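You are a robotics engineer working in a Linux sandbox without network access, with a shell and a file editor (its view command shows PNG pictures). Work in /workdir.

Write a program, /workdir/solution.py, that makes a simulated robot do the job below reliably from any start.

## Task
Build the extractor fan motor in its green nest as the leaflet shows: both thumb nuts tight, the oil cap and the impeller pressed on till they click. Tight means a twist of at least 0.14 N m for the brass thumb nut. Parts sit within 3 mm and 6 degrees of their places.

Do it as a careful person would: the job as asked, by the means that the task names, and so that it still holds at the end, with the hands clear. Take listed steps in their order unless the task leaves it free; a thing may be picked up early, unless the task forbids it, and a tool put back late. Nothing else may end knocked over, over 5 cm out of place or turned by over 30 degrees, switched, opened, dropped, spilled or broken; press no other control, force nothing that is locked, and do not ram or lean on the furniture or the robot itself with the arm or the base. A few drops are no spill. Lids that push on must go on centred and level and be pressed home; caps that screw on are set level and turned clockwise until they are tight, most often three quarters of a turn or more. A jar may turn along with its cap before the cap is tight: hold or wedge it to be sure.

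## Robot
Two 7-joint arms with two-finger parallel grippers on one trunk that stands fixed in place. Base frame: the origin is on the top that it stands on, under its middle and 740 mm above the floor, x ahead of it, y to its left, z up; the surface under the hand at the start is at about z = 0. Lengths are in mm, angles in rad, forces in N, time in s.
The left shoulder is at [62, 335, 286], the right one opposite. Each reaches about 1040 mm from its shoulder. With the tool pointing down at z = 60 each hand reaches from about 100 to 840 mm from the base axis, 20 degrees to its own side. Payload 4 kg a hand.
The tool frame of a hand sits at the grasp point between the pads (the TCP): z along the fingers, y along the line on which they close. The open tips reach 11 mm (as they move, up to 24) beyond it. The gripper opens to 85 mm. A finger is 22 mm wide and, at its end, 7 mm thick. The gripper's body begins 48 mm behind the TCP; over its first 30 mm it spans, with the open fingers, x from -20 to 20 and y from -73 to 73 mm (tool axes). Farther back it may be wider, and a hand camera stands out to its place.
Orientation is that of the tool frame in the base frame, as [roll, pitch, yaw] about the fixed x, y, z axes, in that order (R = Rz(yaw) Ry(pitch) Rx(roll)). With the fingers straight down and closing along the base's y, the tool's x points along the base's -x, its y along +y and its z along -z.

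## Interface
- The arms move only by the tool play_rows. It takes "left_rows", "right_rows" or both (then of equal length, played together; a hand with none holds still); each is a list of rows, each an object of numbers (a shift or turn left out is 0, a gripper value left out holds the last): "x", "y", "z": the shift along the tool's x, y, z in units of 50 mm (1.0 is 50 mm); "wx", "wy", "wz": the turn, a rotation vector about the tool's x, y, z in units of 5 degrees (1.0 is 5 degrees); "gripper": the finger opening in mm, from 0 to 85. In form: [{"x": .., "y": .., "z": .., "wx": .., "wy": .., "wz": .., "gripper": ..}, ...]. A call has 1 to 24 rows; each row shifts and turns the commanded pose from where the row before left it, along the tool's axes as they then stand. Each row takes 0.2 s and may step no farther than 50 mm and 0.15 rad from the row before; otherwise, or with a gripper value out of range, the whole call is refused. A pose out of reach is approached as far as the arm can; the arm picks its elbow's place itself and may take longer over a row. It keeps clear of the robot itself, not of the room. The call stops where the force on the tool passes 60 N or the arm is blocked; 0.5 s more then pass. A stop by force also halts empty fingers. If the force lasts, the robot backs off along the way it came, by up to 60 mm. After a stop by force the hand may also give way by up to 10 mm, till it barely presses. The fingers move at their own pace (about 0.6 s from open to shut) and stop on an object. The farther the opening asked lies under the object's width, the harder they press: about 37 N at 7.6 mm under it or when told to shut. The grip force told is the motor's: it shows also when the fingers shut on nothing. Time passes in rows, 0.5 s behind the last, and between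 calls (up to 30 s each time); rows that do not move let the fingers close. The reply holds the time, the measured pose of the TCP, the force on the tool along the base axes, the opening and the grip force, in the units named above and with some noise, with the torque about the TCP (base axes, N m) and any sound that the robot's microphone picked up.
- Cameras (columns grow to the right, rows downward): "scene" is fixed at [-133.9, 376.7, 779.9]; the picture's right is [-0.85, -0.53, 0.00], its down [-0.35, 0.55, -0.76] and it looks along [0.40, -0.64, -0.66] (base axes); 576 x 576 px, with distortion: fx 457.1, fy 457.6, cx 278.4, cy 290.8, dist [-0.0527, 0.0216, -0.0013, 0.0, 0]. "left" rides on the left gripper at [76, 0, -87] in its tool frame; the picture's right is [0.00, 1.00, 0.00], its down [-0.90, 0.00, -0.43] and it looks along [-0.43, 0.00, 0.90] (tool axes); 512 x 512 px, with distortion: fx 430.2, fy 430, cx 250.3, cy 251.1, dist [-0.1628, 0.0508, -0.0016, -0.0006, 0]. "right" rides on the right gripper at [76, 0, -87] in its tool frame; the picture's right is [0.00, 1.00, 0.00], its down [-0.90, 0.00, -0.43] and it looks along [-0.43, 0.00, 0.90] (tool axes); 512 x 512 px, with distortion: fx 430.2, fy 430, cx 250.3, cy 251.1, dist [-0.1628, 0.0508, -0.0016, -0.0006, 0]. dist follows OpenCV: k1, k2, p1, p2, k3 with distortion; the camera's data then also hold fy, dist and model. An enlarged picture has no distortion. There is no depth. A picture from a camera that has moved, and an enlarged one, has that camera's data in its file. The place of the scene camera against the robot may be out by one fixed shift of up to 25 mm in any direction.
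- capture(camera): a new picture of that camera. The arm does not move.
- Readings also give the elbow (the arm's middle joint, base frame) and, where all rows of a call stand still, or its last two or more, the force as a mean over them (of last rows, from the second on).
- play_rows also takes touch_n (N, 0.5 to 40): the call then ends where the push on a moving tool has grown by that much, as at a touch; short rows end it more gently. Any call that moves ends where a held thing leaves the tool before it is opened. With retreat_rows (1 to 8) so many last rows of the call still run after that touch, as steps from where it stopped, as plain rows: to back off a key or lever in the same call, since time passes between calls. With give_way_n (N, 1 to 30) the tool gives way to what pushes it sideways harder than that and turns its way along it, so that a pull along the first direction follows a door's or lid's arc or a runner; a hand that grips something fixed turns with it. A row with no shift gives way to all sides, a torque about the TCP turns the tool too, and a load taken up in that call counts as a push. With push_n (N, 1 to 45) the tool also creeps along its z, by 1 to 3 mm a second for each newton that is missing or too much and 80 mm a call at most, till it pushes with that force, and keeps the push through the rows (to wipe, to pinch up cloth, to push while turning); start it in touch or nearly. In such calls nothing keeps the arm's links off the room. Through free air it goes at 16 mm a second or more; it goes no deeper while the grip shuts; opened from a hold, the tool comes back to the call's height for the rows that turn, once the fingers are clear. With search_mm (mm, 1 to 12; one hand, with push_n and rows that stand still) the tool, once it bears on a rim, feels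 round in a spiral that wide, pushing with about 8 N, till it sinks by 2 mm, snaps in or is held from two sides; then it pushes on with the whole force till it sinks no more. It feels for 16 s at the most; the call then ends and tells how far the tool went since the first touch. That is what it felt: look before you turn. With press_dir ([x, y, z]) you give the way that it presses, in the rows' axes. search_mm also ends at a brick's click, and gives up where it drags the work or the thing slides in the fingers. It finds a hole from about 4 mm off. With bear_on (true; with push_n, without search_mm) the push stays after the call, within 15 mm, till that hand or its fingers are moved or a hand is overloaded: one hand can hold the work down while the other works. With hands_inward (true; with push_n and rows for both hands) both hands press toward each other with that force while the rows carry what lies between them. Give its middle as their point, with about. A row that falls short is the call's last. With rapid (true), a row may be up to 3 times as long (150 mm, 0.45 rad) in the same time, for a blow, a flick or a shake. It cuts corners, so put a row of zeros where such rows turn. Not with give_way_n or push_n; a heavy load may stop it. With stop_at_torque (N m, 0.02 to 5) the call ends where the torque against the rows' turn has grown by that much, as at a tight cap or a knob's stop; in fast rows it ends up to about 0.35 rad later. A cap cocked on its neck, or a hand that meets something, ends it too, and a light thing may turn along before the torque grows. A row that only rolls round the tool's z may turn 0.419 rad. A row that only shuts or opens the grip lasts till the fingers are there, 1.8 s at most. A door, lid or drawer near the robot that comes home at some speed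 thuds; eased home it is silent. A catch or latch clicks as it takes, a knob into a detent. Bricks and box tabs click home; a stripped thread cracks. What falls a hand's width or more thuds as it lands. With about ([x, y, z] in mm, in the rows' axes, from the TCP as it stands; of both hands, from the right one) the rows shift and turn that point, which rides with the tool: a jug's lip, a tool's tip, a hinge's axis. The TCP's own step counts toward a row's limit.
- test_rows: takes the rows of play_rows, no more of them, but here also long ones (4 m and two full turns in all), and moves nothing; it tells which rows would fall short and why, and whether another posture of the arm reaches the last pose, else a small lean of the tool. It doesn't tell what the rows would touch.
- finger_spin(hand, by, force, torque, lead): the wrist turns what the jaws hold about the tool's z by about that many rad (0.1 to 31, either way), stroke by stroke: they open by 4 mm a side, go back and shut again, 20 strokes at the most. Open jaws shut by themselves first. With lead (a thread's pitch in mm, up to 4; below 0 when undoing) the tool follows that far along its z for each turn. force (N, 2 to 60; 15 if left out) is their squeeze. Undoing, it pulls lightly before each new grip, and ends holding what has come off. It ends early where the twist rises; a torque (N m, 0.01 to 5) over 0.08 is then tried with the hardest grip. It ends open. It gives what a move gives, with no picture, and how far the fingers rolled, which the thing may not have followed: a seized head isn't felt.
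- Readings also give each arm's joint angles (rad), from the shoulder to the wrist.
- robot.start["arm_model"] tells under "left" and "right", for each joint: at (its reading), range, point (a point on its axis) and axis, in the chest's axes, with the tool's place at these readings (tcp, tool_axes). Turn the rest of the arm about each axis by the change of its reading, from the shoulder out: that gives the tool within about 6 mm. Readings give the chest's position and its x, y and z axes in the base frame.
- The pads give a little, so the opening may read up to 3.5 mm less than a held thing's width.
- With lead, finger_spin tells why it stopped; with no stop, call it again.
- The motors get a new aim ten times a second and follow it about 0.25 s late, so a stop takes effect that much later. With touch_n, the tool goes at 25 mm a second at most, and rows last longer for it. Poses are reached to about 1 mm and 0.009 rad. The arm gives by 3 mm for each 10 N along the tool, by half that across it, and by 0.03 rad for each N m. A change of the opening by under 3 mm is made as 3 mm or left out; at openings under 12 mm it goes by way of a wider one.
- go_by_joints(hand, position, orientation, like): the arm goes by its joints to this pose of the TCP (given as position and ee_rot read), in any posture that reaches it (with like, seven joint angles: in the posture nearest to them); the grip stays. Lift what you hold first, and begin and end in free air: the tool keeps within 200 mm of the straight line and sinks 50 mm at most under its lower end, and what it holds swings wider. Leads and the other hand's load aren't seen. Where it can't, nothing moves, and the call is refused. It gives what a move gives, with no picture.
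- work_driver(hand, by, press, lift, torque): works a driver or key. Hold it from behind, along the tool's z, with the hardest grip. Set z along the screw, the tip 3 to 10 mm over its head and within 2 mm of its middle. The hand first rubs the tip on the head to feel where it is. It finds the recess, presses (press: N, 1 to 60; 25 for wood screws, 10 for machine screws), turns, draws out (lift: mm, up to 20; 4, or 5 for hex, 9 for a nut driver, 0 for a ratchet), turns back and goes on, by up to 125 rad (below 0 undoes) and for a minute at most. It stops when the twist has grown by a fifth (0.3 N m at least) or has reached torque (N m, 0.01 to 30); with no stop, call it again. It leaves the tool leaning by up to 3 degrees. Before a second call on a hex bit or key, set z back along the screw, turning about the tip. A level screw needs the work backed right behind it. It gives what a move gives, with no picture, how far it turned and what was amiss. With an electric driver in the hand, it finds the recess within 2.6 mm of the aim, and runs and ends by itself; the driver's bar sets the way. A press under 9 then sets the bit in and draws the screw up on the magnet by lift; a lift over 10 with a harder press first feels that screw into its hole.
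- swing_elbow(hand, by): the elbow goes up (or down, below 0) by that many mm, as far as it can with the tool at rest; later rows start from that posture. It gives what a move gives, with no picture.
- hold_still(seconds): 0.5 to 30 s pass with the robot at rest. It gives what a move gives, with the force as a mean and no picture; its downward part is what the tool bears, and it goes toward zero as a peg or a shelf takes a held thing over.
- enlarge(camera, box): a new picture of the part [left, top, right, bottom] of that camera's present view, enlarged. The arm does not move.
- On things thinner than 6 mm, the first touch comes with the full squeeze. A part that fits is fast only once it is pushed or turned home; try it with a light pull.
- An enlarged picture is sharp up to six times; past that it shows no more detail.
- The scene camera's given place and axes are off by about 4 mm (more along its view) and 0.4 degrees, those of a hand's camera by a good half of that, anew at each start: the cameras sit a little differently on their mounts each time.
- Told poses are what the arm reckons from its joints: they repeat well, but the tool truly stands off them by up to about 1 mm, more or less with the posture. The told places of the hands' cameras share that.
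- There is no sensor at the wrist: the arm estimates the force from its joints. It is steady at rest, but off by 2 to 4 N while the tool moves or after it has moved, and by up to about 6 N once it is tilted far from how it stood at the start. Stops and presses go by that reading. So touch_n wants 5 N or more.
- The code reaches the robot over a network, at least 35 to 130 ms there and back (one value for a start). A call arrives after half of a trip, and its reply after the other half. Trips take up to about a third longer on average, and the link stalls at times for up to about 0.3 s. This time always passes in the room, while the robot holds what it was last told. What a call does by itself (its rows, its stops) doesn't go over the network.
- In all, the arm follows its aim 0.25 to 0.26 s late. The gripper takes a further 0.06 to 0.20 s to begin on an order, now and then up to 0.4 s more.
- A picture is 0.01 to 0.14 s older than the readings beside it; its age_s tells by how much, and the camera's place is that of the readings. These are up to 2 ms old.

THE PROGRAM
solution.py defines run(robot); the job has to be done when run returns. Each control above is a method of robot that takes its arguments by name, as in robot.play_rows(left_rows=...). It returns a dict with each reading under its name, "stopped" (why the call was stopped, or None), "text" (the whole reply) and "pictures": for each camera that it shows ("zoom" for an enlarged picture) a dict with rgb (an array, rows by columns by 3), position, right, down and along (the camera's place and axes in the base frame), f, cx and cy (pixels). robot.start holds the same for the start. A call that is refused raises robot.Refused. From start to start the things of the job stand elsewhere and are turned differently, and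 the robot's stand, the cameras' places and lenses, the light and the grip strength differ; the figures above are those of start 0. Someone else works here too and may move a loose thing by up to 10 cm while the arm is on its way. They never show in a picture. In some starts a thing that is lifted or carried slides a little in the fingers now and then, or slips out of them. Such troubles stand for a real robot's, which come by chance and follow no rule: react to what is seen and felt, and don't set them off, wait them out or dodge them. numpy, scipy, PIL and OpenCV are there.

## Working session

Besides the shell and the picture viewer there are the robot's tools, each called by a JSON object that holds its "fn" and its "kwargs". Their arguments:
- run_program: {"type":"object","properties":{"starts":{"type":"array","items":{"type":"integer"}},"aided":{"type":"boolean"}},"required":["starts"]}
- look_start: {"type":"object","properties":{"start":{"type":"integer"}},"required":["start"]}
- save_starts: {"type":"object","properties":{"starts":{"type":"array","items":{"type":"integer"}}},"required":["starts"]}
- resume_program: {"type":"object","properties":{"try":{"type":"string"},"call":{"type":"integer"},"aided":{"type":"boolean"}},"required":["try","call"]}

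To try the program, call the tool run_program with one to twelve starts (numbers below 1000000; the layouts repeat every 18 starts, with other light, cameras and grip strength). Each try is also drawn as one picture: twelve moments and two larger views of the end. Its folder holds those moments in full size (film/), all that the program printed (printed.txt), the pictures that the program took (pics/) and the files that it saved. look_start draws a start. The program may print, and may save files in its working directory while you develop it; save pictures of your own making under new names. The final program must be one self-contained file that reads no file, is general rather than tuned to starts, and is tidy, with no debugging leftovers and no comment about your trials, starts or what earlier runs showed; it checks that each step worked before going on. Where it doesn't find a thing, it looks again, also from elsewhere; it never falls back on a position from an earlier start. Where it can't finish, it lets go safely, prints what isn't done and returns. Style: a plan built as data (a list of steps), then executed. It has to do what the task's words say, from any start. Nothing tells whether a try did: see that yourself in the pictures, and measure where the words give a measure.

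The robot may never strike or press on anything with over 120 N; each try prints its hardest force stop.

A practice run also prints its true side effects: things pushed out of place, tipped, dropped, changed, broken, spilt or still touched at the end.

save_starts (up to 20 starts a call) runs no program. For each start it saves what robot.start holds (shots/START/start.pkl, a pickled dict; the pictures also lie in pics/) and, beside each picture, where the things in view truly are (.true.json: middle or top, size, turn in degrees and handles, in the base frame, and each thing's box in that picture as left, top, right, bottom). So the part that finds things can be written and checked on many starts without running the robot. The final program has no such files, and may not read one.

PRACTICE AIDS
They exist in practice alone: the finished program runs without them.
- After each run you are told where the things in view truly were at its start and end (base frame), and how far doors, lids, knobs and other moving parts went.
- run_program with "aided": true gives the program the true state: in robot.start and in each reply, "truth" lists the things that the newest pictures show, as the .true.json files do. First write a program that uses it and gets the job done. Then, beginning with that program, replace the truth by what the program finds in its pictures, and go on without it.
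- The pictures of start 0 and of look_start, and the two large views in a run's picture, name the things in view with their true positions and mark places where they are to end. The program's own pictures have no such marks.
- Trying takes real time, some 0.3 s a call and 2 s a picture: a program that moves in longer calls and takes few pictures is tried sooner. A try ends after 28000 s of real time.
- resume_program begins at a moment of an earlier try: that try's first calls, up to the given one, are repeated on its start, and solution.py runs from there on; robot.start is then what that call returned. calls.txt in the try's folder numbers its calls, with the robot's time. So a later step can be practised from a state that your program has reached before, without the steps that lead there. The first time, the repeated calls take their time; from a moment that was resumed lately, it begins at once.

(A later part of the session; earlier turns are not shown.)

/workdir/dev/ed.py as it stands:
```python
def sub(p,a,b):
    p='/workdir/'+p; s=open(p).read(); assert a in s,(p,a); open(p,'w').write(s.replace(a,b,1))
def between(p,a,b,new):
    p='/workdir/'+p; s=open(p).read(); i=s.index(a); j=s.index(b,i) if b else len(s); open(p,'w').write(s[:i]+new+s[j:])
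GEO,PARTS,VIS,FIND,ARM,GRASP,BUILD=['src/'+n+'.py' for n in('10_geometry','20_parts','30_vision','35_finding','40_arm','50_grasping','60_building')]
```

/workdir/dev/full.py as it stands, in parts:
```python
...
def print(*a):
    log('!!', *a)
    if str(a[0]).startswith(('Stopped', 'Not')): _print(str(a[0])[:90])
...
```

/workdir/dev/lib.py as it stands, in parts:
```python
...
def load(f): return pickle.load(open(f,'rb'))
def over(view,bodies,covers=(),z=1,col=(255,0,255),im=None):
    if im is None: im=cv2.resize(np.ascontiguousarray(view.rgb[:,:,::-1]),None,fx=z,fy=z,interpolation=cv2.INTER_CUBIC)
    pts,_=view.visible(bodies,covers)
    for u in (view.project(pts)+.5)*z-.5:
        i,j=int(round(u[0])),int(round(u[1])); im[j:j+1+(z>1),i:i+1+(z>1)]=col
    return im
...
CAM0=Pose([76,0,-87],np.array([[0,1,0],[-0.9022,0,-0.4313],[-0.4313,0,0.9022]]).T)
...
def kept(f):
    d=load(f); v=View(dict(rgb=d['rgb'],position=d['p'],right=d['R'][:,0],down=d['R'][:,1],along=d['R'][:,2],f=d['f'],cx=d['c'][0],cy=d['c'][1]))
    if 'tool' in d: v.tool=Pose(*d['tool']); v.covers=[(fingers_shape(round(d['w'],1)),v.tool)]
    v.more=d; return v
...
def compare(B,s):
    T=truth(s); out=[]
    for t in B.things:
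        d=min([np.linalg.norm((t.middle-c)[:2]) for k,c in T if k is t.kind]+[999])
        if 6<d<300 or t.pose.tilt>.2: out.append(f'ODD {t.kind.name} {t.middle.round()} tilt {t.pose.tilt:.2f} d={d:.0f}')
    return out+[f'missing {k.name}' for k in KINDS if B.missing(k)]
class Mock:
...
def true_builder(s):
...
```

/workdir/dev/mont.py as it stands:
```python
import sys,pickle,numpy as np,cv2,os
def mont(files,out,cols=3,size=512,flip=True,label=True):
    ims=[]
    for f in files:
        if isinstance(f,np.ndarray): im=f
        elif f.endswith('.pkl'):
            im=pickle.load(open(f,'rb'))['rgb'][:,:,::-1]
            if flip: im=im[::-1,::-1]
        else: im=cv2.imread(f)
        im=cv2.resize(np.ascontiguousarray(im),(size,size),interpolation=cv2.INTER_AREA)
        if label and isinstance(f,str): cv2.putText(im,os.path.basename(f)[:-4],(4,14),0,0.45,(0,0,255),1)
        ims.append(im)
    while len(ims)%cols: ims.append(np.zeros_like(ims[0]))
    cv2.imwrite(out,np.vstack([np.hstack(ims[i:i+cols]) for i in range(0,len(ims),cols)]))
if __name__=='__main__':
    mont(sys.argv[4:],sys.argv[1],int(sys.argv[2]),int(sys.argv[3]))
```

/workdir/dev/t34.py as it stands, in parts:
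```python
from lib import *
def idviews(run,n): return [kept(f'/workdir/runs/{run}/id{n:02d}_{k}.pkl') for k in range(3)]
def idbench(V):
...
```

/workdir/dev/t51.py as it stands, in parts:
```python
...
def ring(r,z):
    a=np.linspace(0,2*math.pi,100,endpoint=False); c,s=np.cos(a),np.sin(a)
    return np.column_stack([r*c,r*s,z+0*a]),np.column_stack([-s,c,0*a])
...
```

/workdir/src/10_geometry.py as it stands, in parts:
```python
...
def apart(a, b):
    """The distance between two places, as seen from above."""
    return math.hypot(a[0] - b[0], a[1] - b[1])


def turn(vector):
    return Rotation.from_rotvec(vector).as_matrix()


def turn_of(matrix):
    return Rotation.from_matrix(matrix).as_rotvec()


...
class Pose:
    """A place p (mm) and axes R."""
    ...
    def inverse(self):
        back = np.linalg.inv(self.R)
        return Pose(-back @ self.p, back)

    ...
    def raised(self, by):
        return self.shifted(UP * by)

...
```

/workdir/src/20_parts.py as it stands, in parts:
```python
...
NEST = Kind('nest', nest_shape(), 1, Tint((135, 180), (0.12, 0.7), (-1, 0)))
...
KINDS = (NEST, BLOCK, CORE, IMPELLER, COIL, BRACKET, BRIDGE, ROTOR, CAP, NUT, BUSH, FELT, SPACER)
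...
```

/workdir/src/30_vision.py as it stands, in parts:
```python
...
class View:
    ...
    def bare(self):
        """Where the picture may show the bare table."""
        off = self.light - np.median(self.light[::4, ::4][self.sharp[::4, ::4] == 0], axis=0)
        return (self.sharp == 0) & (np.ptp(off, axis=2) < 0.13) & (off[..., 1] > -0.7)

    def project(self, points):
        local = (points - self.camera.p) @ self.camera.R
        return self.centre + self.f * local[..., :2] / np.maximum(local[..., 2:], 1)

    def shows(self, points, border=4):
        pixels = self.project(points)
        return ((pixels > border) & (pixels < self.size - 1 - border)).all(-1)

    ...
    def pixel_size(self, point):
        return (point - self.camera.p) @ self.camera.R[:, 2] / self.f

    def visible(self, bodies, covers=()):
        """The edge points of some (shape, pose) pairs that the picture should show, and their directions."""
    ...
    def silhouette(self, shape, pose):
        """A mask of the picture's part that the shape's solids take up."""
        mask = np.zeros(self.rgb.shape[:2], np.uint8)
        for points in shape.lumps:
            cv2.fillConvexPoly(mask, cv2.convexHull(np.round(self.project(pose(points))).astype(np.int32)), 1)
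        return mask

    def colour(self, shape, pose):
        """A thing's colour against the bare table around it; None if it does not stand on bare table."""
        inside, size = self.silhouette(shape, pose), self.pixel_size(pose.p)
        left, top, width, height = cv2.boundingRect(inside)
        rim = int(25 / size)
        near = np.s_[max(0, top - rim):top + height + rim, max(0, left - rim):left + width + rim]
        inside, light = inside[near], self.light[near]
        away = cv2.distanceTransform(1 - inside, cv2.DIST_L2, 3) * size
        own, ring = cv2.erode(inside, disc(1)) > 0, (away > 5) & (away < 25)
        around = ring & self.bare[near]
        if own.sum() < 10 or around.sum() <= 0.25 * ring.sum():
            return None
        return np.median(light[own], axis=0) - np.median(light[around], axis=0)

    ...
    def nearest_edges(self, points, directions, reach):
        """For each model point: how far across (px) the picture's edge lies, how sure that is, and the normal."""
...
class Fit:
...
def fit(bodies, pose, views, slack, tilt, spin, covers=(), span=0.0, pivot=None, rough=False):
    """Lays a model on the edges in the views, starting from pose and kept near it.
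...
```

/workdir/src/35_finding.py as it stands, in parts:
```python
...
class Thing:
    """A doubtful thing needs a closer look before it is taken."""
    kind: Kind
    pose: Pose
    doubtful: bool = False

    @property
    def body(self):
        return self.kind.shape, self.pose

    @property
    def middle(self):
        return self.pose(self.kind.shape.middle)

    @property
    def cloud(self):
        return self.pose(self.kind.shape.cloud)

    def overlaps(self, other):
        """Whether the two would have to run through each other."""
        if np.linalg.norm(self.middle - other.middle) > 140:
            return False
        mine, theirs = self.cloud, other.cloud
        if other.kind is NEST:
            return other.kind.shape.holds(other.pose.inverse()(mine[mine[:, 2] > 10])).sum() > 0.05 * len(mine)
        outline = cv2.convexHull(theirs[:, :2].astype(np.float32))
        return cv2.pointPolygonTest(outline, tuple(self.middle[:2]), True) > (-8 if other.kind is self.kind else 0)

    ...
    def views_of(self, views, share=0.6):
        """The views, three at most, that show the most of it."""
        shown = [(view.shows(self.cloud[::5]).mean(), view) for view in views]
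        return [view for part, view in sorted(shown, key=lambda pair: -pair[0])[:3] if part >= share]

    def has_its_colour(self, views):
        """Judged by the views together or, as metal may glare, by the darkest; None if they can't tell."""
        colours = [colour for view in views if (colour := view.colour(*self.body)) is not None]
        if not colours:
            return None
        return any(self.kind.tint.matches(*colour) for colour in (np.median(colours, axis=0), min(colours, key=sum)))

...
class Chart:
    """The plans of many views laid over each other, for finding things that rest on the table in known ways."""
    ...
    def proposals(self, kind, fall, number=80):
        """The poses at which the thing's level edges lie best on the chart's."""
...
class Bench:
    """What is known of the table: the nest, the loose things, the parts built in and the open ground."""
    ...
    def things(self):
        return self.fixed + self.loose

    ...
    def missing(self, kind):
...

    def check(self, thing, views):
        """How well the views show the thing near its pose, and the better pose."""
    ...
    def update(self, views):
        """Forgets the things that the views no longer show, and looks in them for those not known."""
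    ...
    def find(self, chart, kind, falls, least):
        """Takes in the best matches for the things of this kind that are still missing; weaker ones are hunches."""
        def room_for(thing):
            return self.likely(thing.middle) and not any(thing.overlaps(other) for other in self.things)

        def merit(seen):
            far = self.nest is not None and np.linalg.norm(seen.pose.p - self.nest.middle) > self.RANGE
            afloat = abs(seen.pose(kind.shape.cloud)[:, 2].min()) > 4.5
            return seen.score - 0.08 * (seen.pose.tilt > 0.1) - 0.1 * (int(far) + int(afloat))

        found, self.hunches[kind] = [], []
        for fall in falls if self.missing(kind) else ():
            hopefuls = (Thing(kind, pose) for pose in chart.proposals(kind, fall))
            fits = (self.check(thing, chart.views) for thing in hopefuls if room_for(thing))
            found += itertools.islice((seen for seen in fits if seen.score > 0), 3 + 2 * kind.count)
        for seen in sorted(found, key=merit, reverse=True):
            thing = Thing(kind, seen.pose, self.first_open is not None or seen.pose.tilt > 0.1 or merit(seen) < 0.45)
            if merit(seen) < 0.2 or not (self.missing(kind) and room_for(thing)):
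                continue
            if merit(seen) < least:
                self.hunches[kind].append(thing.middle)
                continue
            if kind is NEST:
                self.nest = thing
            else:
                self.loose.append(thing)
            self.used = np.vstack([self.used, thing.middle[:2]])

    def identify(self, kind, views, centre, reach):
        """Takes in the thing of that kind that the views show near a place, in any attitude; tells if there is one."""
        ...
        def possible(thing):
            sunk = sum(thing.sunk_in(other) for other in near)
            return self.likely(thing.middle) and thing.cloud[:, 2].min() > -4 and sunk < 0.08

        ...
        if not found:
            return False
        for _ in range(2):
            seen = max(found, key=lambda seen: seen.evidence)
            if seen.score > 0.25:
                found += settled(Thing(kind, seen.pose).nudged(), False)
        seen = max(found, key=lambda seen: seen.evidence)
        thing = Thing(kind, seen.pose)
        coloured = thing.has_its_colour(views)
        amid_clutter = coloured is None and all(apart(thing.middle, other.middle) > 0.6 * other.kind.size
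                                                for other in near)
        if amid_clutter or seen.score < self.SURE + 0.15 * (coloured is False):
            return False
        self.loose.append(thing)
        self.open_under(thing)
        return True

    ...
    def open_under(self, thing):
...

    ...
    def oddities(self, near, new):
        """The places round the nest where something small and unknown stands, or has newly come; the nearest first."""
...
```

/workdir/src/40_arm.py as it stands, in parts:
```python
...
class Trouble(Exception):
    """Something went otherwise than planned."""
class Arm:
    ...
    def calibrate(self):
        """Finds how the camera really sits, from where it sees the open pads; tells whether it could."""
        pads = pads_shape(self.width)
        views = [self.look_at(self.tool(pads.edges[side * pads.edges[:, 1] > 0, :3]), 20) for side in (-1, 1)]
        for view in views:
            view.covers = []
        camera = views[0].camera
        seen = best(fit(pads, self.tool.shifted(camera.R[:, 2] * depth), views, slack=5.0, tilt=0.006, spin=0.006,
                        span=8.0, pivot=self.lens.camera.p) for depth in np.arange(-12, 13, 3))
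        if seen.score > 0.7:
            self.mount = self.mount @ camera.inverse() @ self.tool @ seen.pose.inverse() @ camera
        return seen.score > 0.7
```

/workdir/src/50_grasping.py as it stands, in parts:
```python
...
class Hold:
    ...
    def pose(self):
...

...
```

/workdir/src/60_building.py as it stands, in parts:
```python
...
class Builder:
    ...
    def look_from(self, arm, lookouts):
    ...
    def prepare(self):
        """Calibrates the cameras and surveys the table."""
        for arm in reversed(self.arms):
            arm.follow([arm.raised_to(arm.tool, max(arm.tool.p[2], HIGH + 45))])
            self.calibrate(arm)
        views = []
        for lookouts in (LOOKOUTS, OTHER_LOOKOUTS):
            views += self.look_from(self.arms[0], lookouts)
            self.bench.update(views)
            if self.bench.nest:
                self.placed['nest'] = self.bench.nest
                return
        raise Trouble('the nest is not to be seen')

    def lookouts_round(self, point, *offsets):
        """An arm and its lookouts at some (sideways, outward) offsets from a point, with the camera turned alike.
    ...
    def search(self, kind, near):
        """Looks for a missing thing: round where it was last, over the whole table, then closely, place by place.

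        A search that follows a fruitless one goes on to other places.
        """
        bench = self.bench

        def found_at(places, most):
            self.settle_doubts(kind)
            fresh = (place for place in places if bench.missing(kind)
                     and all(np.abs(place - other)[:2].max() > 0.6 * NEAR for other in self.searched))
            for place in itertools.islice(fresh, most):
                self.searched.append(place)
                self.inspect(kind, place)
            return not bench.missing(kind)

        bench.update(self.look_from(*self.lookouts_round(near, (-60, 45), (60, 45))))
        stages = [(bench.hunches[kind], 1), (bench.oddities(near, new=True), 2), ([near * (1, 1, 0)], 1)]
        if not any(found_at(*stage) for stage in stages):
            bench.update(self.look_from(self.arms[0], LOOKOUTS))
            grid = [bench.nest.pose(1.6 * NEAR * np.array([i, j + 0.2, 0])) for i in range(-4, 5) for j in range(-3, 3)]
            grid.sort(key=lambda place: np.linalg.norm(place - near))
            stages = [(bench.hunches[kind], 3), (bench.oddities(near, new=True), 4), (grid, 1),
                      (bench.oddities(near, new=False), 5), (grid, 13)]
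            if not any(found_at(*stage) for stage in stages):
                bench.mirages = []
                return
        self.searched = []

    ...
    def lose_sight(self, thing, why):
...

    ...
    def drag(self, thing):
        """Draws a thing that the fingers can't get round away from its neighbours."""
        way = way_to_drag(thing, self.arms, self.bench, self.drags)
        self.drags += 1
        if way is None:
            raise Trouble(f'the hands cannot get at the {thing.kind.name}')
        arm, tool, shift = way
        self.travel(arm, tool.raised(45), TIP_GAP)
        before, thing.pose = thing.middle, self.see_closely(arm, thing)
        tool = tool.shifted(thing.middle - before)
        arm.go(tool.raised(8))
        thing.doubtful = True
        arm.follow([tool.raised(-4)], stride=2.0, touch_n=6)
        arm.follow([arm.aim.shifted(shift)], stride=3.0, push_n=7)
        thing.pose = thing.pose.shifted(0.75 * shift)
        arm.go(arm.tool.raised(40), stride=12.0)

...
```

View /workdir/tmp/m.png

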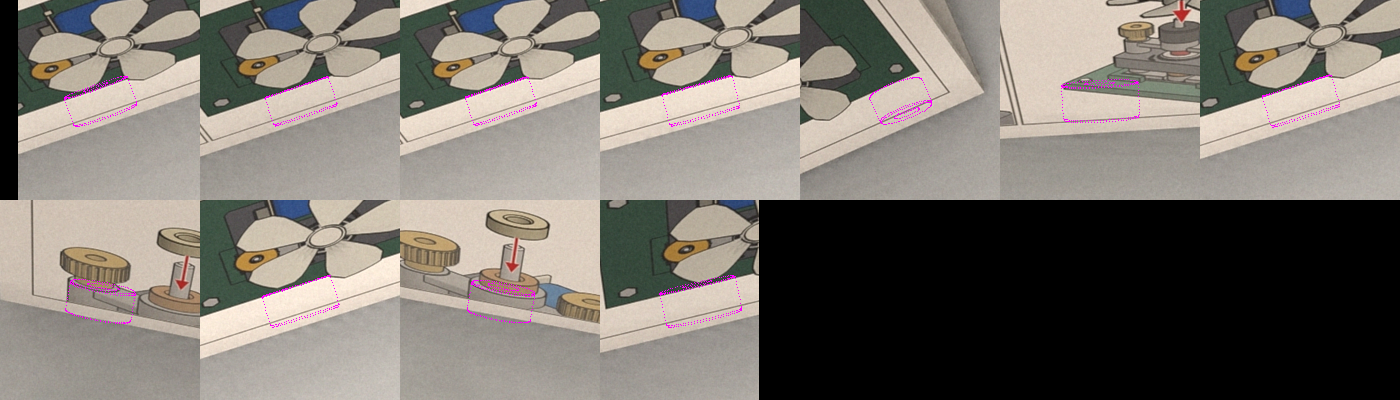

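```bash
cd /workdir/dev; cat > t70.py <<'E'
"""how much a camera rotation found from the survey's own views helps"""
from lib import *
from multiprocessing import Pool
PIV=CAM0.inverse()((11,0,0))
def solve(things,V,prior=0.004,n=3):
    A,y=[np.eye(3)/prior*0.7],[np.zeros(3)]
    for t in things:
        rows,places=[],[]
        for v in V:
            if v.shows(t.cloud[::5]).mean()<.9: continue
            s=fit(t.kind.shape,t.pose,[v],(4,4,.02),.001,.05)
            if s.score<.5: continue
            p=s.pose(t.kind.shape.middle); ray=p-v.camera.p
            d=np.cross(v.camera.R.T,p-v.camera(PIV)); d=d-np.outer(d[:,2]/ray[2],ray)
            rows.append(d[:,:2].T); places.append(p[:2])
        if len(rows)>1:
            A+=list(rows-np.mean(rows,0)); y+=list(np.mean(places,0)-places)
    A,y=np.vstack(A),np.concatenate(y); x=np.linalg.lstsq(A,y,rcond=None)[0]
    return x,np.std(y[3:]),np.std((y-A@x)[3:]),len(y)//2
def one(d):
    s=int(d.split('start')[-1].strip('/')); V=[kept(f'{d}/sv{k}.pkl') for k in range(16)]
    T=true_builder(s).bench
    def scores():
        out=[]
        for t in T.loose:
            views=t.views_of(V)
            f=fit(t.kind.shape,t.pose,views,(3,3,.5),.002 if t.pose.tilt<.1 else .1,.1,span=5) if views else Fit(t.pose,0)
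            out.append(f)
        return out
    S0=scores(); th=[Thing(t.kind,f.pose) for t,f in zip(T.loose,S0) if f.score>.4]
    x,r0,r1,n=solve(th,V)
    M=Pose(PIV)@Pose(R=turn(x))@Pose(-PIV)
    for v in V: v.camera=v.camera@M
    S1=scores()
    def st(S):
        sc=np.array([f.score for f in S]); e=np.array([f.pose.p-t.pose.p for f,t in zip(S,T.loose) if f.score>.35]); sc=sc[sc>.25]
        return f'{np.median(sc):.2f}/{np.sort(sc)[0]:.2f} xy {np.sqrt((e[:,:2]**2).sum(1).mean()):.1f} z {e[:,2].mean():+.1f}'
    return f'{d[-13:]} n={n} d={np.degrees(x).round(2)} rms {r0:.2f}>{r1:.2f} | {st(S0)} | {st(S1)}'
if __name__=='__main__':
    D=[d for d in sorted(glob.glob('/workdir/runs/0*_start*')) if int(d.split('/')[-1][:3])>=int(sys.argv[1]) and os.path.exists(d+'/sv15.pkl')]
    with Pool(2) as p:
        for r in p.imap(one,D): print(r,flush=True)
E
OMP_NUM_THREADS=1 timeout 560 python3 t70.py 41
```

```text
/041_start300 n=44 d=[-0.02  0.03  0.1 ] rms 0.23>0.20 | 0.71/0.57 xy 1.5 z +1.0 | 0.72/0.57 xy 1.4 z +0.9
/041_start301 n=39 d=[-0.02 -0.07  0.03] rms 0.29>0.20 | 0.64/0.49 xy 1.2 z -1.0 | 0.64/0.51 xy 1.0 z -1.0
/041_start302 n=46 d=[ 0.04  0.03 -0.  ] rms 0.20>0.14 | 0.69/0.47 xy 1.5 z +1.0 | 0.69/0.30 xy 1.4 z +0.7
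/041_start303 n=37 d=[-0.05  0.2   0.03] rms 0.65>0.20 | 0.61/0.41 xy 1.3 z +0.4 | 0.66/0.49 xy 1.3 z +0.3
/041_start304 n=50 d=[ 0.01 -0.06 -0.04] rms 0.22>0.16 | 0.70/0.53 xy 1.3 z +0.1 | 0.71/0.55 xy 1.3 z +0.1
/041_start305 n=43 d=[-0.03 -0.11  0.07] rms 0.41>0.16 | 0.66/0.54 xy 1.7 z -1.2 | 0.71/0.57 xy 1.6 z -0.9
/041_start306 n=38 d=[-0.05  0.16 -0.04] rms 0.53>0.12 | 0.62/0.53 xy 2.1 z -0.8 | 0.70/0.56 xy 1.2 z -0.7
/041_start307 n=26 d=[ 0.01 -0.26  0.13] rms 0.79>0.18 | 0.50/0.30 xy 2.2 z -0.3 | 0.62/0.37 xy 1.0 z -0.1
/041_start308 n=43 d=[ 0.   -0.06  0.03] rms 0.25>0.17 | 0.68/0.54 xy 1.2 z +0.1 | 0.68/0.55 xy 1.1 z +0.1
/041_start316 n=38 d=[ 0.01  0.06 -0.02] rms 0.24>0.14 | 0.68/0.54 xy 0.5 z +0.2 | 0.69/0.55 xy 0.6 z +0.2
/041_start317 n=45 d=[ 0.03  0.06 -0.08] rms 0.32>0.16 | 0.66/0.55 xy 0.8 z +1.0 | 0.71/0.59 xy 0.7 z +0.8
/041_start318 n=42 d=[ 0.02  0.01 -0.04] rms 0.17>0.14 | 0.65/0.54 xy 1.2 z +0.6 | 0.66/0.54 xy 1.1 z +0.4
/044_start307 n=28 d=[-0.02 -0.28  0.12] rms 0.83>0.17 | 0.51/0.28 xy 2.1 z -0.4 | 0.62/0.38 xy 0.8 z -0.1
/044_start401 n=29 d=[ 0.01 -0.23  0.08] rms 0.68>0.17 | 0.49/0.40 xy 1.4 z -0.4 | 0.59/0.26 xy 1.3 z -0.4
/044_start402 n=47 d=[ 0.05 -0.07 -0.  ] rms 0.31>0.12 | 0.66/0.51 xy 1.3 z +0.9 | 0.66/0.53 xy 1.6 z +0.6
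/044_start403 n=39 d=[0.03 0.1  0.14] rms 0.32>0.16 | 0.67/0.54 xy 0.9 z +1.1 | 0.69/0.59 xy 1.0 z +1.0
/044_start404 n=35 d=[-0.04  0.04  0.11] rms 0.16>0.08 | 0.72/0.59 xy 2.4 z -1.0 | 0.73/0.59 xy 1.9 z -0.9
/044_start405 n=45 d=[-0.01 -0.16 -0.06] rms 0.51>0.14 | 0.67/0.48 xy 1.3 z -0.8 | 0.68/0.53 xy 1.8 z -0.6
/044_start407 n=44 d=[-0.01  0.03 -0.01] rms 0.17>0.14 | 0.69/0.54 xy 0.8 z -0.1 | 0.68/0.54 xy 0.6 z -0.1
/044_start408 n=44 d=[-0.04  0.05  0.07] rms 0.22>0.12 | 0.71/0.57 xy 1.0 z +0.1 | 0.71/0.57 xy 0.7 z +0.2
/044_start409 n=46 d=[ 0.06 -0.07  0.08] rms 0.36>0.13 | 0.64/0.52 xy 1.9 z +0.9 | 0.66/0.54 xy 1.8 z +0.5
/044_start411 n=39 d=[-0.18  0.07  0.08] rms 0.74>0.48 | 0.64/0.52 xy 2.8 z -0.9 | 0.68/0.57 xy 1.7 z -0.2
/044_start415 n=34 d=[ 0.07 -0.03  0.01] rms 0.28>0.18 | 0.71/0.57 xy 2.3 z +1.5 | 0.71/0.59 xy 2.0 z +1.2
/044_start418 n=39 d=[ 0.05 -0.17 -0.11] rms 0.47>0.19 | 0.65/0.41 xy 0.9 z +0.7 | 0.69/0.54 xy 0.7 z +0.6
/048_start432 n=35 d=[-0.1   0.17  0.04] rms 0.58>0.16 | 0.62/0.47 xy 2.8 z -1.0 | 0.69/0.53 xy 1.7 z -0.7
/048_start435 n=43 d=[ 0.   -0.06 -0.06] rms 0.22>0.12 | 0.69/0.55 xy 1.5 z -0.3 | 0.69/0.56 xy 1.8 z -0.3
/048_start440 n=32 d=[-0.01  0.05 -0.03] rms 0.19>0.12 | 0.64/0.46 xy 0.7 z -0.3 | 0.65/0.45 xy 0.6 z -0.3
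/048_start442 n=40 d=[ 0.01 -0.17 -0.03] rms 0.52>0.21 | 0.64/0.46 xy 1.0 z +0.5 | 0.69/0.52 xy 1.1 z +0.3
050_start1033 n=36 d=[ 0.01 -0.09  0.01] rms 0.31>0.15 | 0.64/0.49 xy 1.0 z -0.0 | 0.66/0.52 xy 1.4 z +0.0
050_start1036 n=40 d=[ 0.01 -0.13 -0.02] rms 0.47>0.19 | 0.67/0.50 xy 1.0 z +0.5 | 0.70/0.54 xy 0.9 z +0.3
054_start1039 n=43 d=[0.01 0.21 0.02] rms 0.66>0.23 | 0.59/0.42 xy 2.1 z +0.1 | 0.67/0.54 xy 1.0 z +0.3
054_start1045 n=32 d=[-0.07  0.02  0.11] rms 0.28>0.17 | 0.63/0.37 xy 1.8 z -1.6 | 0.64/0.39 xy 1.4 z -1.3
```

```bash
cd /workdir/dev; cat > t71.py <<'E'
"""features of identify() results on the saved close looks"""
from lib import *
from multiprocessing import Pool
K={k.name:k for k in KINDS}
def plain(shape,pose,views,covers=()):
    s=[v.nearest_edges(*e,1.3)[1] for v in views if len((e:=v.visible([(shape,pose)],covers))[0])>15]
    return float(np.concatenate(s).mean()) if s else 0.
def bare_share(v,t):
    inside,size=v.silhouette(*t.body),v.pixel_size(t.pose.p)
    away=cv2.distanceTransform(1-inside,cv2.DIST_L2,3)*size; ring=(away>5)&(away<25)
    return (ring&v.bare).sum()/max(1,ring.sum())
def bench_of(m):
    B=Bench([(0,0,72),(60,330,52),(60,-330,52)])
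    for n,p,R,fx in m['things']:
        t=Thing(K[n],Pose(p,R))
        if K[n] is NEST: B.nest=t
        elif fx: B.built.append(t)
        else: B.loose.append(t)
    return B
def one(f):
    try:
        V=[kept(f.replace('_0.pkl',f'_{k}.pkl')) for k in range(3)]; m=V[0].more; B=bench_of(m); kind=K[m['kind']]
        if not B.identify(kind,V,m['centre'],45): return dict(f=f,kind=kind.name,found=False,true=m['true'],centre=m['centre'])
        t=B.loose.pop(); known=[o.body for o in B.things if apart(o.middle,t.middle)<150]
        d=min([np.linalg.norm(t.middle-c[0]) for c in m['true']]+[999])
        gap=min([KDTree(o.cloud).query(t.cloud)[0].min() for o in B.things if apart(o.middle,t.middle)<200]+[99])
        return dict(f=f,kind=kind.name,found=True,d=d,mid=t.middle,tilt=t.pose.tilt,low=t.cloud[:,2].min(),gap=gap,score=plain(*t.body,V,known),bare=[bare_share(v,t) for v in V],col=t.has_its_colour(V),
                    alone=all(apart(t.middle,o.middle)>.6*o.kind.size for o in B.things),true=m['true'])
    except Exception as e: return dict(f=f,err=repr(e))
if __name__=='__main__':
    F=[f for f in sorted(glob.glob('/workdir/runs/*/id*_0.pkl'))]
    pos=[f for f in F if load(f).get('true')]
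    print(len(F),len(pos),flush=True)
    out=[]
    with Pool(2) as p:
        for r in p.imap(one,pos[::-1][:int(sys.argv[1])]):
            out.append(r); pickle.dump(out,open('/workdir/tmp/t71.pkl','wb'))
E
OMP_NUM_THREADS=1 timeout 570 python3 t71.py 260; python3 -c "
import pickle;print(len(pickle.load(open('/workdir/tmp/t71.pkl','rb'))))"
```

```text
731 323
139/workdir/src/35_finding.py:361: RuntimeWarning: overflow encountered in multiply
  depth = cv2.distanceTransform(unknown, cv2.DIST_L2, 5) * self.CELL
/workdir/src/35_finding.py:361: RuntimeWarning: overflow encountered in multiply
  depth = cv2.distanceTransform(unknown, cv2.DIST_L2, 5) * self.CELL
```

```bash
cd /workdir/dev; cat > t72.py <<'E'
from lib import *
R=load('/workdir/tmp/t71.pkl')
print('errors',[r['err'] for r in R if 'err' in r][:3])
R=[r for r in R if 'err' not in r]
good=[r for r in R if r['found'] and r['d']<8]
print(len(good),'good; scores',np.percentile([r['score'] for r in good],[0,5,25,50]))
for r in R:
    n=r['f'].split('runs/')[1][:-6]
    if not r['found']:
        d=min(apart(c[0],r['centre']) for c in r['true'])
        if d<60: print('MISS',n,r['kind'],round(d),r['true'])
    elif r['d']>=8 or r['score']<.5 or max(r['bare'])<.8 or (r['low']>3 and r['gap']>3):
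        print('FALSE' if r['d']>=8 else 'ok   ',n,r['kind'],r['mid'].round(),f"d {r['d']:.0f} tilt {r['tilt']:.2f} low {r['low']:.1f} gap {r['gap']:.0f} score {r['score']:.2f} bare {np.round(r['bare'],2)} col {r['col']} alone {r['alone']}")
E
python3 t72.py
```

```text
errors []
125 good; scores [0.38 0.49 0.55 0.62]
ok    044_start401/id06 thumb nut [ 405. -259.    9.] d 2 tilt 1.57 low -0.6 gap 63 score 0.49 bare [1. 1. 1.] col True alone True
ok    044_start401/id04 thumb nut [ 466. -484.   11.] d 2 tilt 1.60 low 1.0 gap 2 score 0.49 bare [0.83 0.84 0.85] col True alone False
ok    044_start307/id04 stator core [240. -28.   8.] d 2 tilt 0.01 low -0.1 gap 2 score 0.45 bare [0.91 0.89 0.91] col True alone True
ok    044_start307/id01 studded bracket [ 118. -163.   34.] d 3 tilt 0.00 low -1.1 gap 29 score 0.50 bare [0.99 1.   1.  ] col True alone True
MISS 041_start316/id25 thumb nut 42 [([325.0, -586.0, 81.0], 0, 54.0)]
MISS 041_start316/id22 thumb nut 34 [([325.0, -586.0, 81.0], 0, 54.0)]
MISS 041_start316/id18 thumb nut 42 [([325.0, -586.0, 81.0], 0, 54.0)]
MISS 041_start316/id04 thumb nut 57 [([547.0, -760.0, 10.0], 0, -91.0)]
ok    041_start307/id19 thumb nut [322.  40.  10.] d 3 tilt 0.02 low -0.5 gap 43 score 0.49 bare [1. 1. 1.] col True alone True
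ok    041_start307/id18 thumb nut [ 268. -224.   11.] d 2 tilt 1.58 low 0.5 gap 11 score 0.38 bare [0.9  0.89 0.91] col True alone False
ok    041_start307/id17 bridge bracket [ 261. -141.   14.] d 2 tilt 0.02 low 0.1 gap 11 score 0.48 bare [0.84 0.84 0.83] col True alone False
ok    040_start209/id03 studded bracket [ 335. -346.   23.] d 2 tilt 1.74 low 15.1 gap 0 score 0.64 bare [0.21 0.26 0.18] col True alone False
MISS 037_start131/id01 thumb nut 28 [([375.0, -436.0, 81.0], 0, 114.0)]
ok    037_start123/id07 thumb nut [ 298. -348.   10.] d 2 tilt 1.59 low -0.2 gap 65 score 0.49 bare [0.99 0.99 0.99] col True alone True
ok    037_start123/id05 thumb nut [ 374. -376.    8.] d 3 tilt 1.56 low -1.9 gap 88 score 0.49 bare [0.72 0.87 0.78] col True alone True
ok    037_start123/id04 thumb nut [ 344. -271.    8.] d 2 tilt 1.57 low -1.7 gap 37 score 0.50 bare [0.99 0.99 0.99] col True alone True
ok    037_start114/id13 felt ring [ 360. -100.    9.] d 1 tilt 1.57 low 0.6 gap 99 score 0.49 bare [1. 1. 1.] col True alone True
ok    037_start114/id11 felt ring [ 320. -139.   10.] d 2 tilt 1.58 low 1.3 gap 91 score 0.48 bare [1. 1. 1.] col True alone True
ok    037_start114/id03 felt ring [ 449. -340.    6.] d 2 tilt 0.02 low 1.6 gap 5 score 0.67 bare [0.65 0.62 0.65] col True alone False
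ok    037_start114/id02 rotor [ 479. -197.   15.] d 1 tilt 1.56 low 1.1 gap 16 score 0.47 bare [0.89 0.9  0.89] col True alone True
ok    037_start114/id01 rotor [ 481. -195.   15.] d 1 tilt 1.57 low 0.8 gap 21 score 0.44 bare [0.95 0.94 0.92] col True alone True
```

```bash
cd /workdir/dev; cat ed.py; cat > x.py <<'E'
from ed import *
sub(VIS,'''    def colour(self, shape, pose):
        """A thing's colour against the bare table around it; None if it does not stand on bare table."""''',
'''    def colour(self, shape, pose, bare=0.25):
        """A thing's colour against the table around it; None if less than that share of it is bare."""''')
sub(VIS,'around.sum() <= 0.25 * ring.sum()','around.sum() <= bare * ring.sum()')
sub(FIND,'''    def overlaps(self, other):''','''    @property
    def foot(self):
        return self.cloud[:, 2].min()

    def ground(self):
        """Sets it on the table, if it is about at that height."""
        if self.foot < 4.5:
            self.pose = self.pose.raised(-self.foot)
        return self

    def overlaps(self, other):''')
sub(FIND,'''    def has_its_colour(self, views):''','''    def has_its_colour(self, views, bare=0.25):''')
sub(FIND,'view.colour(*self.body))','view.colour(*self.body, bare))')
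sub(FIND,'''            afloat = abs(seen.pose(kind.shape.cloud)[:, 2].min()) > 4.5''','''            afloat = abs(Thing(kind, seen.pose).foot) > 4.5''')
sub(FIND,'''            else:
                self.loose.append(thing)
            self.used''','''            else:
                self.loose.append(thing.ground())
            self.used''')
sub(FIND,'thing.cloud[:, 2].min() > -4 and sunk','thing.foot > -4 and sunk')
between(FIND,'''        coloured = thing.has_its_colour(views)
''','''        self.open_under(thing)
''','''        coloured, in_the_open = (thing.has_its_colour(views, bare) for bare in (0.25, 0.75))
        alone = all(apart(thing.middle, other.middle) > 0.6 * other.kind.size for other in near)
        suspect = coloured is False or alone and in_the_open is None
        if alone and (coloured is None or thing.foot > 6) or seen.score < self.SURE + 0.15 * suspect:
            return False
        self.loose.append(thing.ground())
''')
sub(ARM,'''        return seen.score > 0.7
''','''        return seen.score > 0.7

    def true_up(self, things, views):
        """Turns the camera about the pads, in these views and later ones, till the views agree on the things."""
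        pivot, rates, misses = self.lens.camera.inverse()((11, 0, 0)), [175 * np.eye(3)], [np.zeros(3)]
        for thing in things:
            places, shifts = [], []
            for view in thing.views_of(views, 0.9):
                seen = fit(*thing.body, [view], (4, 4, 0.02), 0.001, 0.05)
                if seen.score > 0.5:
                    place = seen.pose(thing.kind.shape.middle)
                    ray, shift = place - view.camera.p, np.cross(view.camera.R.T, place - view.camera(pivot))
                    places.append(place[:2])
                    shifts.append((shift - np.outer(shift[:, 2] / ray[2], ray))[:, :2].T)
            rates += [shift - np.mean(shifts, axis=0) for shift in shifts]
            misses += [np.mean(places, axis=0) - place for place in places]
        angles = np.linalg.lstsq(np.vstack(rates), np.concatenate(misses), rcond=None)[0]
        change = Pose(pivot, turn(angles)) @ Pose(-pivot)
        self.mount = self.mount @ change
        for view in views:
            view.camera = view.camera @ change
''')
sub(BUILD,'''            views += self.look_from(self.arms[0], lookouts)
            self.bench.update(views)
''','''            views += self.look_from(self.arms[0], lookouts)
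            sketch = Bench(self.bench.posts)
            sketch.update(views)
            self.arms[0].true_up([thing for thing in sketch.things if not thing.doubtful], views)
            self.bench.update(views)
''')
sub(BUILD,'''        bench.update(self.look_from(*self.lookouts_round(near, (-60, 45), (60, 45))))
        stages = [(bench.hunches[kind], 1), (bench.oddities(near, new=True), 2), ([near * (1, 1, 0)], 1)]
''','''        stages = []
        if len(bench.mirages) < 2:
            bench.update(self.look_from(*self.lookouts_round(near, (-60, 45), (60, 45))))
            stages = [(bench.hunches[kind], 1), (bench.oddities(near, new=True), 2), ([near * (1, 1, 0)], 1)]
''')
sub(BUILD,'''            raise Trouble(f'the hands cannot get at the {thing.kind.name}')''','''            self.lose_sight(thing, f'the hands cannot get at the {thing.kind.name}')''')
E
python3 x.py; cd ..; sed -n '/def identify/,/def map_ground/p' src/35_finding.py | tail -22; awk 'length>120' src/*.py
```

```text
def sub(p,a,b):
    p='/workdir/'+p; s=open(p).read(); assert a in s,(p,a); open(p,'w').write(s.replace(a,b,1))
def between(p,a,b,new):
    p='/workdir/'+p; s=open(p).read(); i=s.index(a); j=s.index(b,i) if b else len(s); open(p,'w').write(s[:i]+new+s[j:])
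GEO,PARTS,VIS,FIND,ARM,GRASP,BUILD=['src/'+n+'.py' for n in('10_geometry','20_parts','30_vision','35_finding','40_arm','50_grasping','60_building')]
        for pose in sweep(kind, views, known, centre, reach, max(beneath, default=0)):
            if len(hopefuls) < 30 and not any(thing.resembles(pose) for thing in hopefuls):
                hopefuls.append(Thing(kind, pose))
        found = settled([thing.pose for thing in hopefuls], True)
        if not found:
            return False
        for _ in range(2):
            seen = max(found, key=lambda seen: seen.evidence)
            if seen.score > 0.25:
                found += settled(Thing(kind, seen.pose).nudged(), False)
        seen = max(found, key=lambda seen: seen.evidence)
        thing = Thing(kind, seen.pose)
        coloured, in_the_open = (thing.has_its_colour(views, bare) for bare in (0.25, 0.75))
        alone = all(apart(thing.middle, other.middle) > 0.6 * other.kind.size for other in near)
        suspect = coloured is False or alone and in_the_open is None
        if alone and (coloured is None or thing.foot > 6) or seen.score < self.SURE + 0.15 * suspect:
            return False
        self.loose.append(thing.ground())
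        self.open_under(thing)
        return True

    def map_ground(self, views):
```

```bash
cd /workdir/dev; cat > x.py <<'E'
from ed import *
sub(FIND,'thing.foot > -4 and sunk','thing.foot > -5.5 and sunk')
E
python3 x.py; cat > t73.py <<'E'
from lib import *
from multiprocessing import Pool
import copy
def one(d):
    s=int(d.split('start')[-1].strip('/')); V=[kept(f'{d}/sv{k}.pkl') for k in range(16)]
    b=Builder(Mock(s)); arm=b.arms[0]; t0=time.time()
    S=Bench(b.bench.posts); S.update(V); t1=time.time(); th=[t for t in S.things if not t.doubtful]
    V2=[copy.copy(v) for v in V]
    free=[Thing(t.kind,fit(*t.body,t.views_of(V),3.0,.001,.05).pose) for t in th]
    arm.true_up(free,V2); m2=arm.mount; arm.mount=Pose()
    arm.true_up(th,V); t2=time.time()
    out=f'{d[-13:]} {t1-t0:.0f}s {t2-t1:.0f}s grounded {np.degrees(turn_of(arm.mount.R)).round(2)} free {np.degrees(turn_of(m2.R)).round(2)} z {np.mean([f.foot for f in free]):+.1f} before {compare(S,s)} {sum(t.doubtful for t in S.things)}'
    b.bench.update(V); return out+f' after {compare(b.bench,s)} {sum(t.doubtful for t in b.bench.things)}'
if __name__=='__main__':
    D=[f'/workdir/runs/{n}' for n in '054_start1039 054_start1045 044_start307 044_start401 044_start411 044_start415 041_start305 048_start432 041_start302 044_start404'.split()]
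    with Pool(2) as p:
        for r in p.imap(one,D): print(r,flush=True)
E
OMP_NUM_THREADS=1 timeout 560 python3 t73.py
```

```text
054_start1039 23s 2s grounded [0.05 0.21 0.02] free [0.01 0.2  0.01] z +0.5 before [] 1 after [] 0
054_start1045 22s 2s grounded [-0.26 -0.01  0.03] free [-0.03  0.01  0.1 ] z -2.2 before ['missing shaft spacer'] 0 after ['missing shaft spacer'] 0
/044_start307 36s 1s grounded [-0.05 -0.26  0.12] free [-0.   -0.25  0.14] z -0.9 before ['missing shaft spacer'] 4 after ['missing studded bracket', 'missing shaft spacer'] 0
/044_start401 38s 2s grounded [-0.06 -0.24  0.05] free [ 0.01 -0.21  0.1 ] z -0.3 before ['missing thumb nut'] 2 after ['missing thumb nut'] 0
/044_start411 16s 2s grounded [-0.22  0.06  0.02] free [-0.08  0.05 -0.02] z -1.2 before [] 0 after [] 0
/044_start415 20s 1s grounded [ 0.26 -0.01  0.04] free [ 0.02 -0.02  0.03] z +2.3 before [] 1 after [] 0
/041_start305 16s 2s grounded [-0.15 -0.12  0.03] free [-0.01 -0.11  0.06] z -1.2 before [] 0 after [] 0
/048_start432 17s 2s grounded [-0.21  0.14 -0.02] free [-0.04  0.15  0.02] z -1.4 before [] 0 after [] 0
/041_start302 20s 2s grounded [0.14 0.03 0.01] free [ 0.02  0.01 -0.01] z +1.4 before [] 0 after [] 0
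/044_start404 19s 2s grounded [-0.15  0.03  0.1 ] free [-0.01  0.04  0.12] z -1.0 before [] 1 after [] 0
```

```bash
cd /workdir/dev; cat > x.py <<'E'
from ed import *
between(ARM,'''        for thing in things:
            places, shifts = [], []''','''                if seen.score > 0.5:''','''        for thing in things:
            places, shifts, showing = [], [], thing.views_of(views, 0.9)
            pose = fit(*thing.body, showing, 3.0, 0.001, 0.05).pose
            for view in showing:
                seen = fit(thing.kind.shape, pose, [view], (4, 4, 0.02), 0.001, 0.05)
''')
E
python3 x.py; cat > t74.py <<'E'
from lib import *
from multiprocessing import Pool
def one(d):
    s=int(d.split('start')[-1].strip('/')); V=[kept(f'{d}/sv{k}.pkl') for k in range(16)]
    b=Builder(Mock(s)); arm=b.arms[0]
    S=Bench(b.bench.posts); S.update(V); arm.true_up([t for t in S.things if not t.doubtful],V); B=b.bench; B.update(V)
    out=f'{d[-13:]} {np.degrees(turn_of(arm.mount.R)).round(2)} {compare(B,s)}'; ch=Chart(V); ims=[]
    for t in true_builder(s).bench.loose:
        if B.missing(t.kind) and all(apart(t.middle,o.middle)>8 for o in B.things):
            vs=t.views_of(V); f=fit(*t.body,vs,(3,3,.5),.002 if t.pose.tilt<.1 else .1,.1,span=5)
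            out+=f'\n   {t.kind.name} {t.middle.round()} tilt {t.pose.tilt:.1f} views {len(vs)} joint {f.score:.2f} per {[round(fit(t.kind.shape,f.pose,[v],1.,.01,.01).score,2) for v in vs]} col {t.has_its_colour(vs)} hunches {B.hunches[t.kind]}'
            for fall in t.kind.rests:
                for i,p in enumerate(ch.proposals(t.kind,fall)):
                    if apart(p(t.kind.shape.middle),t.middle)<10: out+=f'\n      fall {fall:.1f} rank {i} check {B.check(Thing(t.kind,p),V).score:.2f} off {p.p-f.pose.p} yaw {math.degrees(p.yaw-f.pose.yaw):.0f}'
            for v in vs:
                u=v.project(t.middle[None])[0].astype(int); ims.append(cv2.resize(cv2.copyMakeBorder(over(v,[(t.kind.shape,f.pose)]),90,90,90,90,0)[u[1]:u[1]+180,u[0]:u[0]+180],(270,270)))
    return out,ims
if __name__=='__main__':
    D=[f'/workdir/runs/{n}' for n in sys.argv[1:]]; I=[]
    with Pool(2) as p:
        for r,ims in p.imap(one,D): print(r,flush=True); I+=ims
    while len(I)%6: I.append(0*I[0])
    if I: cv2.imwrite('/workdir/tmp/m.png',np.vstack([np.hstack(I[i:i+6]) for i in range(0,len(I),6)]))
E
OMP_NUM_THREADS=1 timeout 560 python3 t74.py 054_start1045 044_start307 044_start401 041_start307
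```

```text
054_start1045 [-0.03  0.01  0.12] ['missing shaft spacer']
   shaft spacer [  73. -180.    5.] tilt 0.0 views 2 joint 0.38 per [0.39, 0.42] col True hunches [array([  73.11, -178.04,    3.94])]
      fall 0.0 rank 0 check 0.38 off [-0.88  0.26  1.02] yaw -178
      fall 1.6 rank 17 check 0.23 off [ 2.03 -4.54  7.03] yaw -342
/044_start307 [ 0.01 -0.25  0.14] ['missing shaft spacer']
   shaft spacer [  73. -180.    5.] tilt 0.0 views 2 joint 0.38 per [0.36, 0.4] col True hunches [array([  73.47, -179.7 ,    5.04])]
      fall 0.0 rank 0 check 0.38 off [-0.48  0.05 -0.03] yaw -179
      fall 1.6 rank 12 check 0.23 off [-0.38 -4.75  5.98] yaw -15
/044_start401 [ 0.01 -0.21  0.1 ] ['missing thumb nut']
   thumb nut [ 465. -482.   10.] tilt 1.6 views 3 joint 0.26 per [0.25, 0.29, 0.29] col True hunches [array([ 467.82, -482.94,   10.42]), array([ 471.11, -479.27,    8.88])]
      fall 0.0 rank 53 check 0.22 off [ -1.03  -8.68 -10.72] yaw 21
      fall 1.6 rank 31 check 0.27 off [ -3.36 -19.42  -0.67] yaw 178
      fall 3.1 rank 14 check 0.29 off [ 1.97 -5.68  9.28] yaw -126
/041_start307 [ 0.01 -0.24  0.16] ['missing shaft spacer']
   shaft spacer [  73. -180.    5.] tilt 0.0 views 2 joint 0.37 per [0.36, 0.38] col True hunches [array([  73.72, -180.06,    5.29])]
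      fall 0.0 rank 0 check 0.37 off [-0.68 -0.72 -0.29] yaw -178
      fall 1.6 rank 13 check 0.24 off [ 4.6  -2.49  5.72] yaw -309
```

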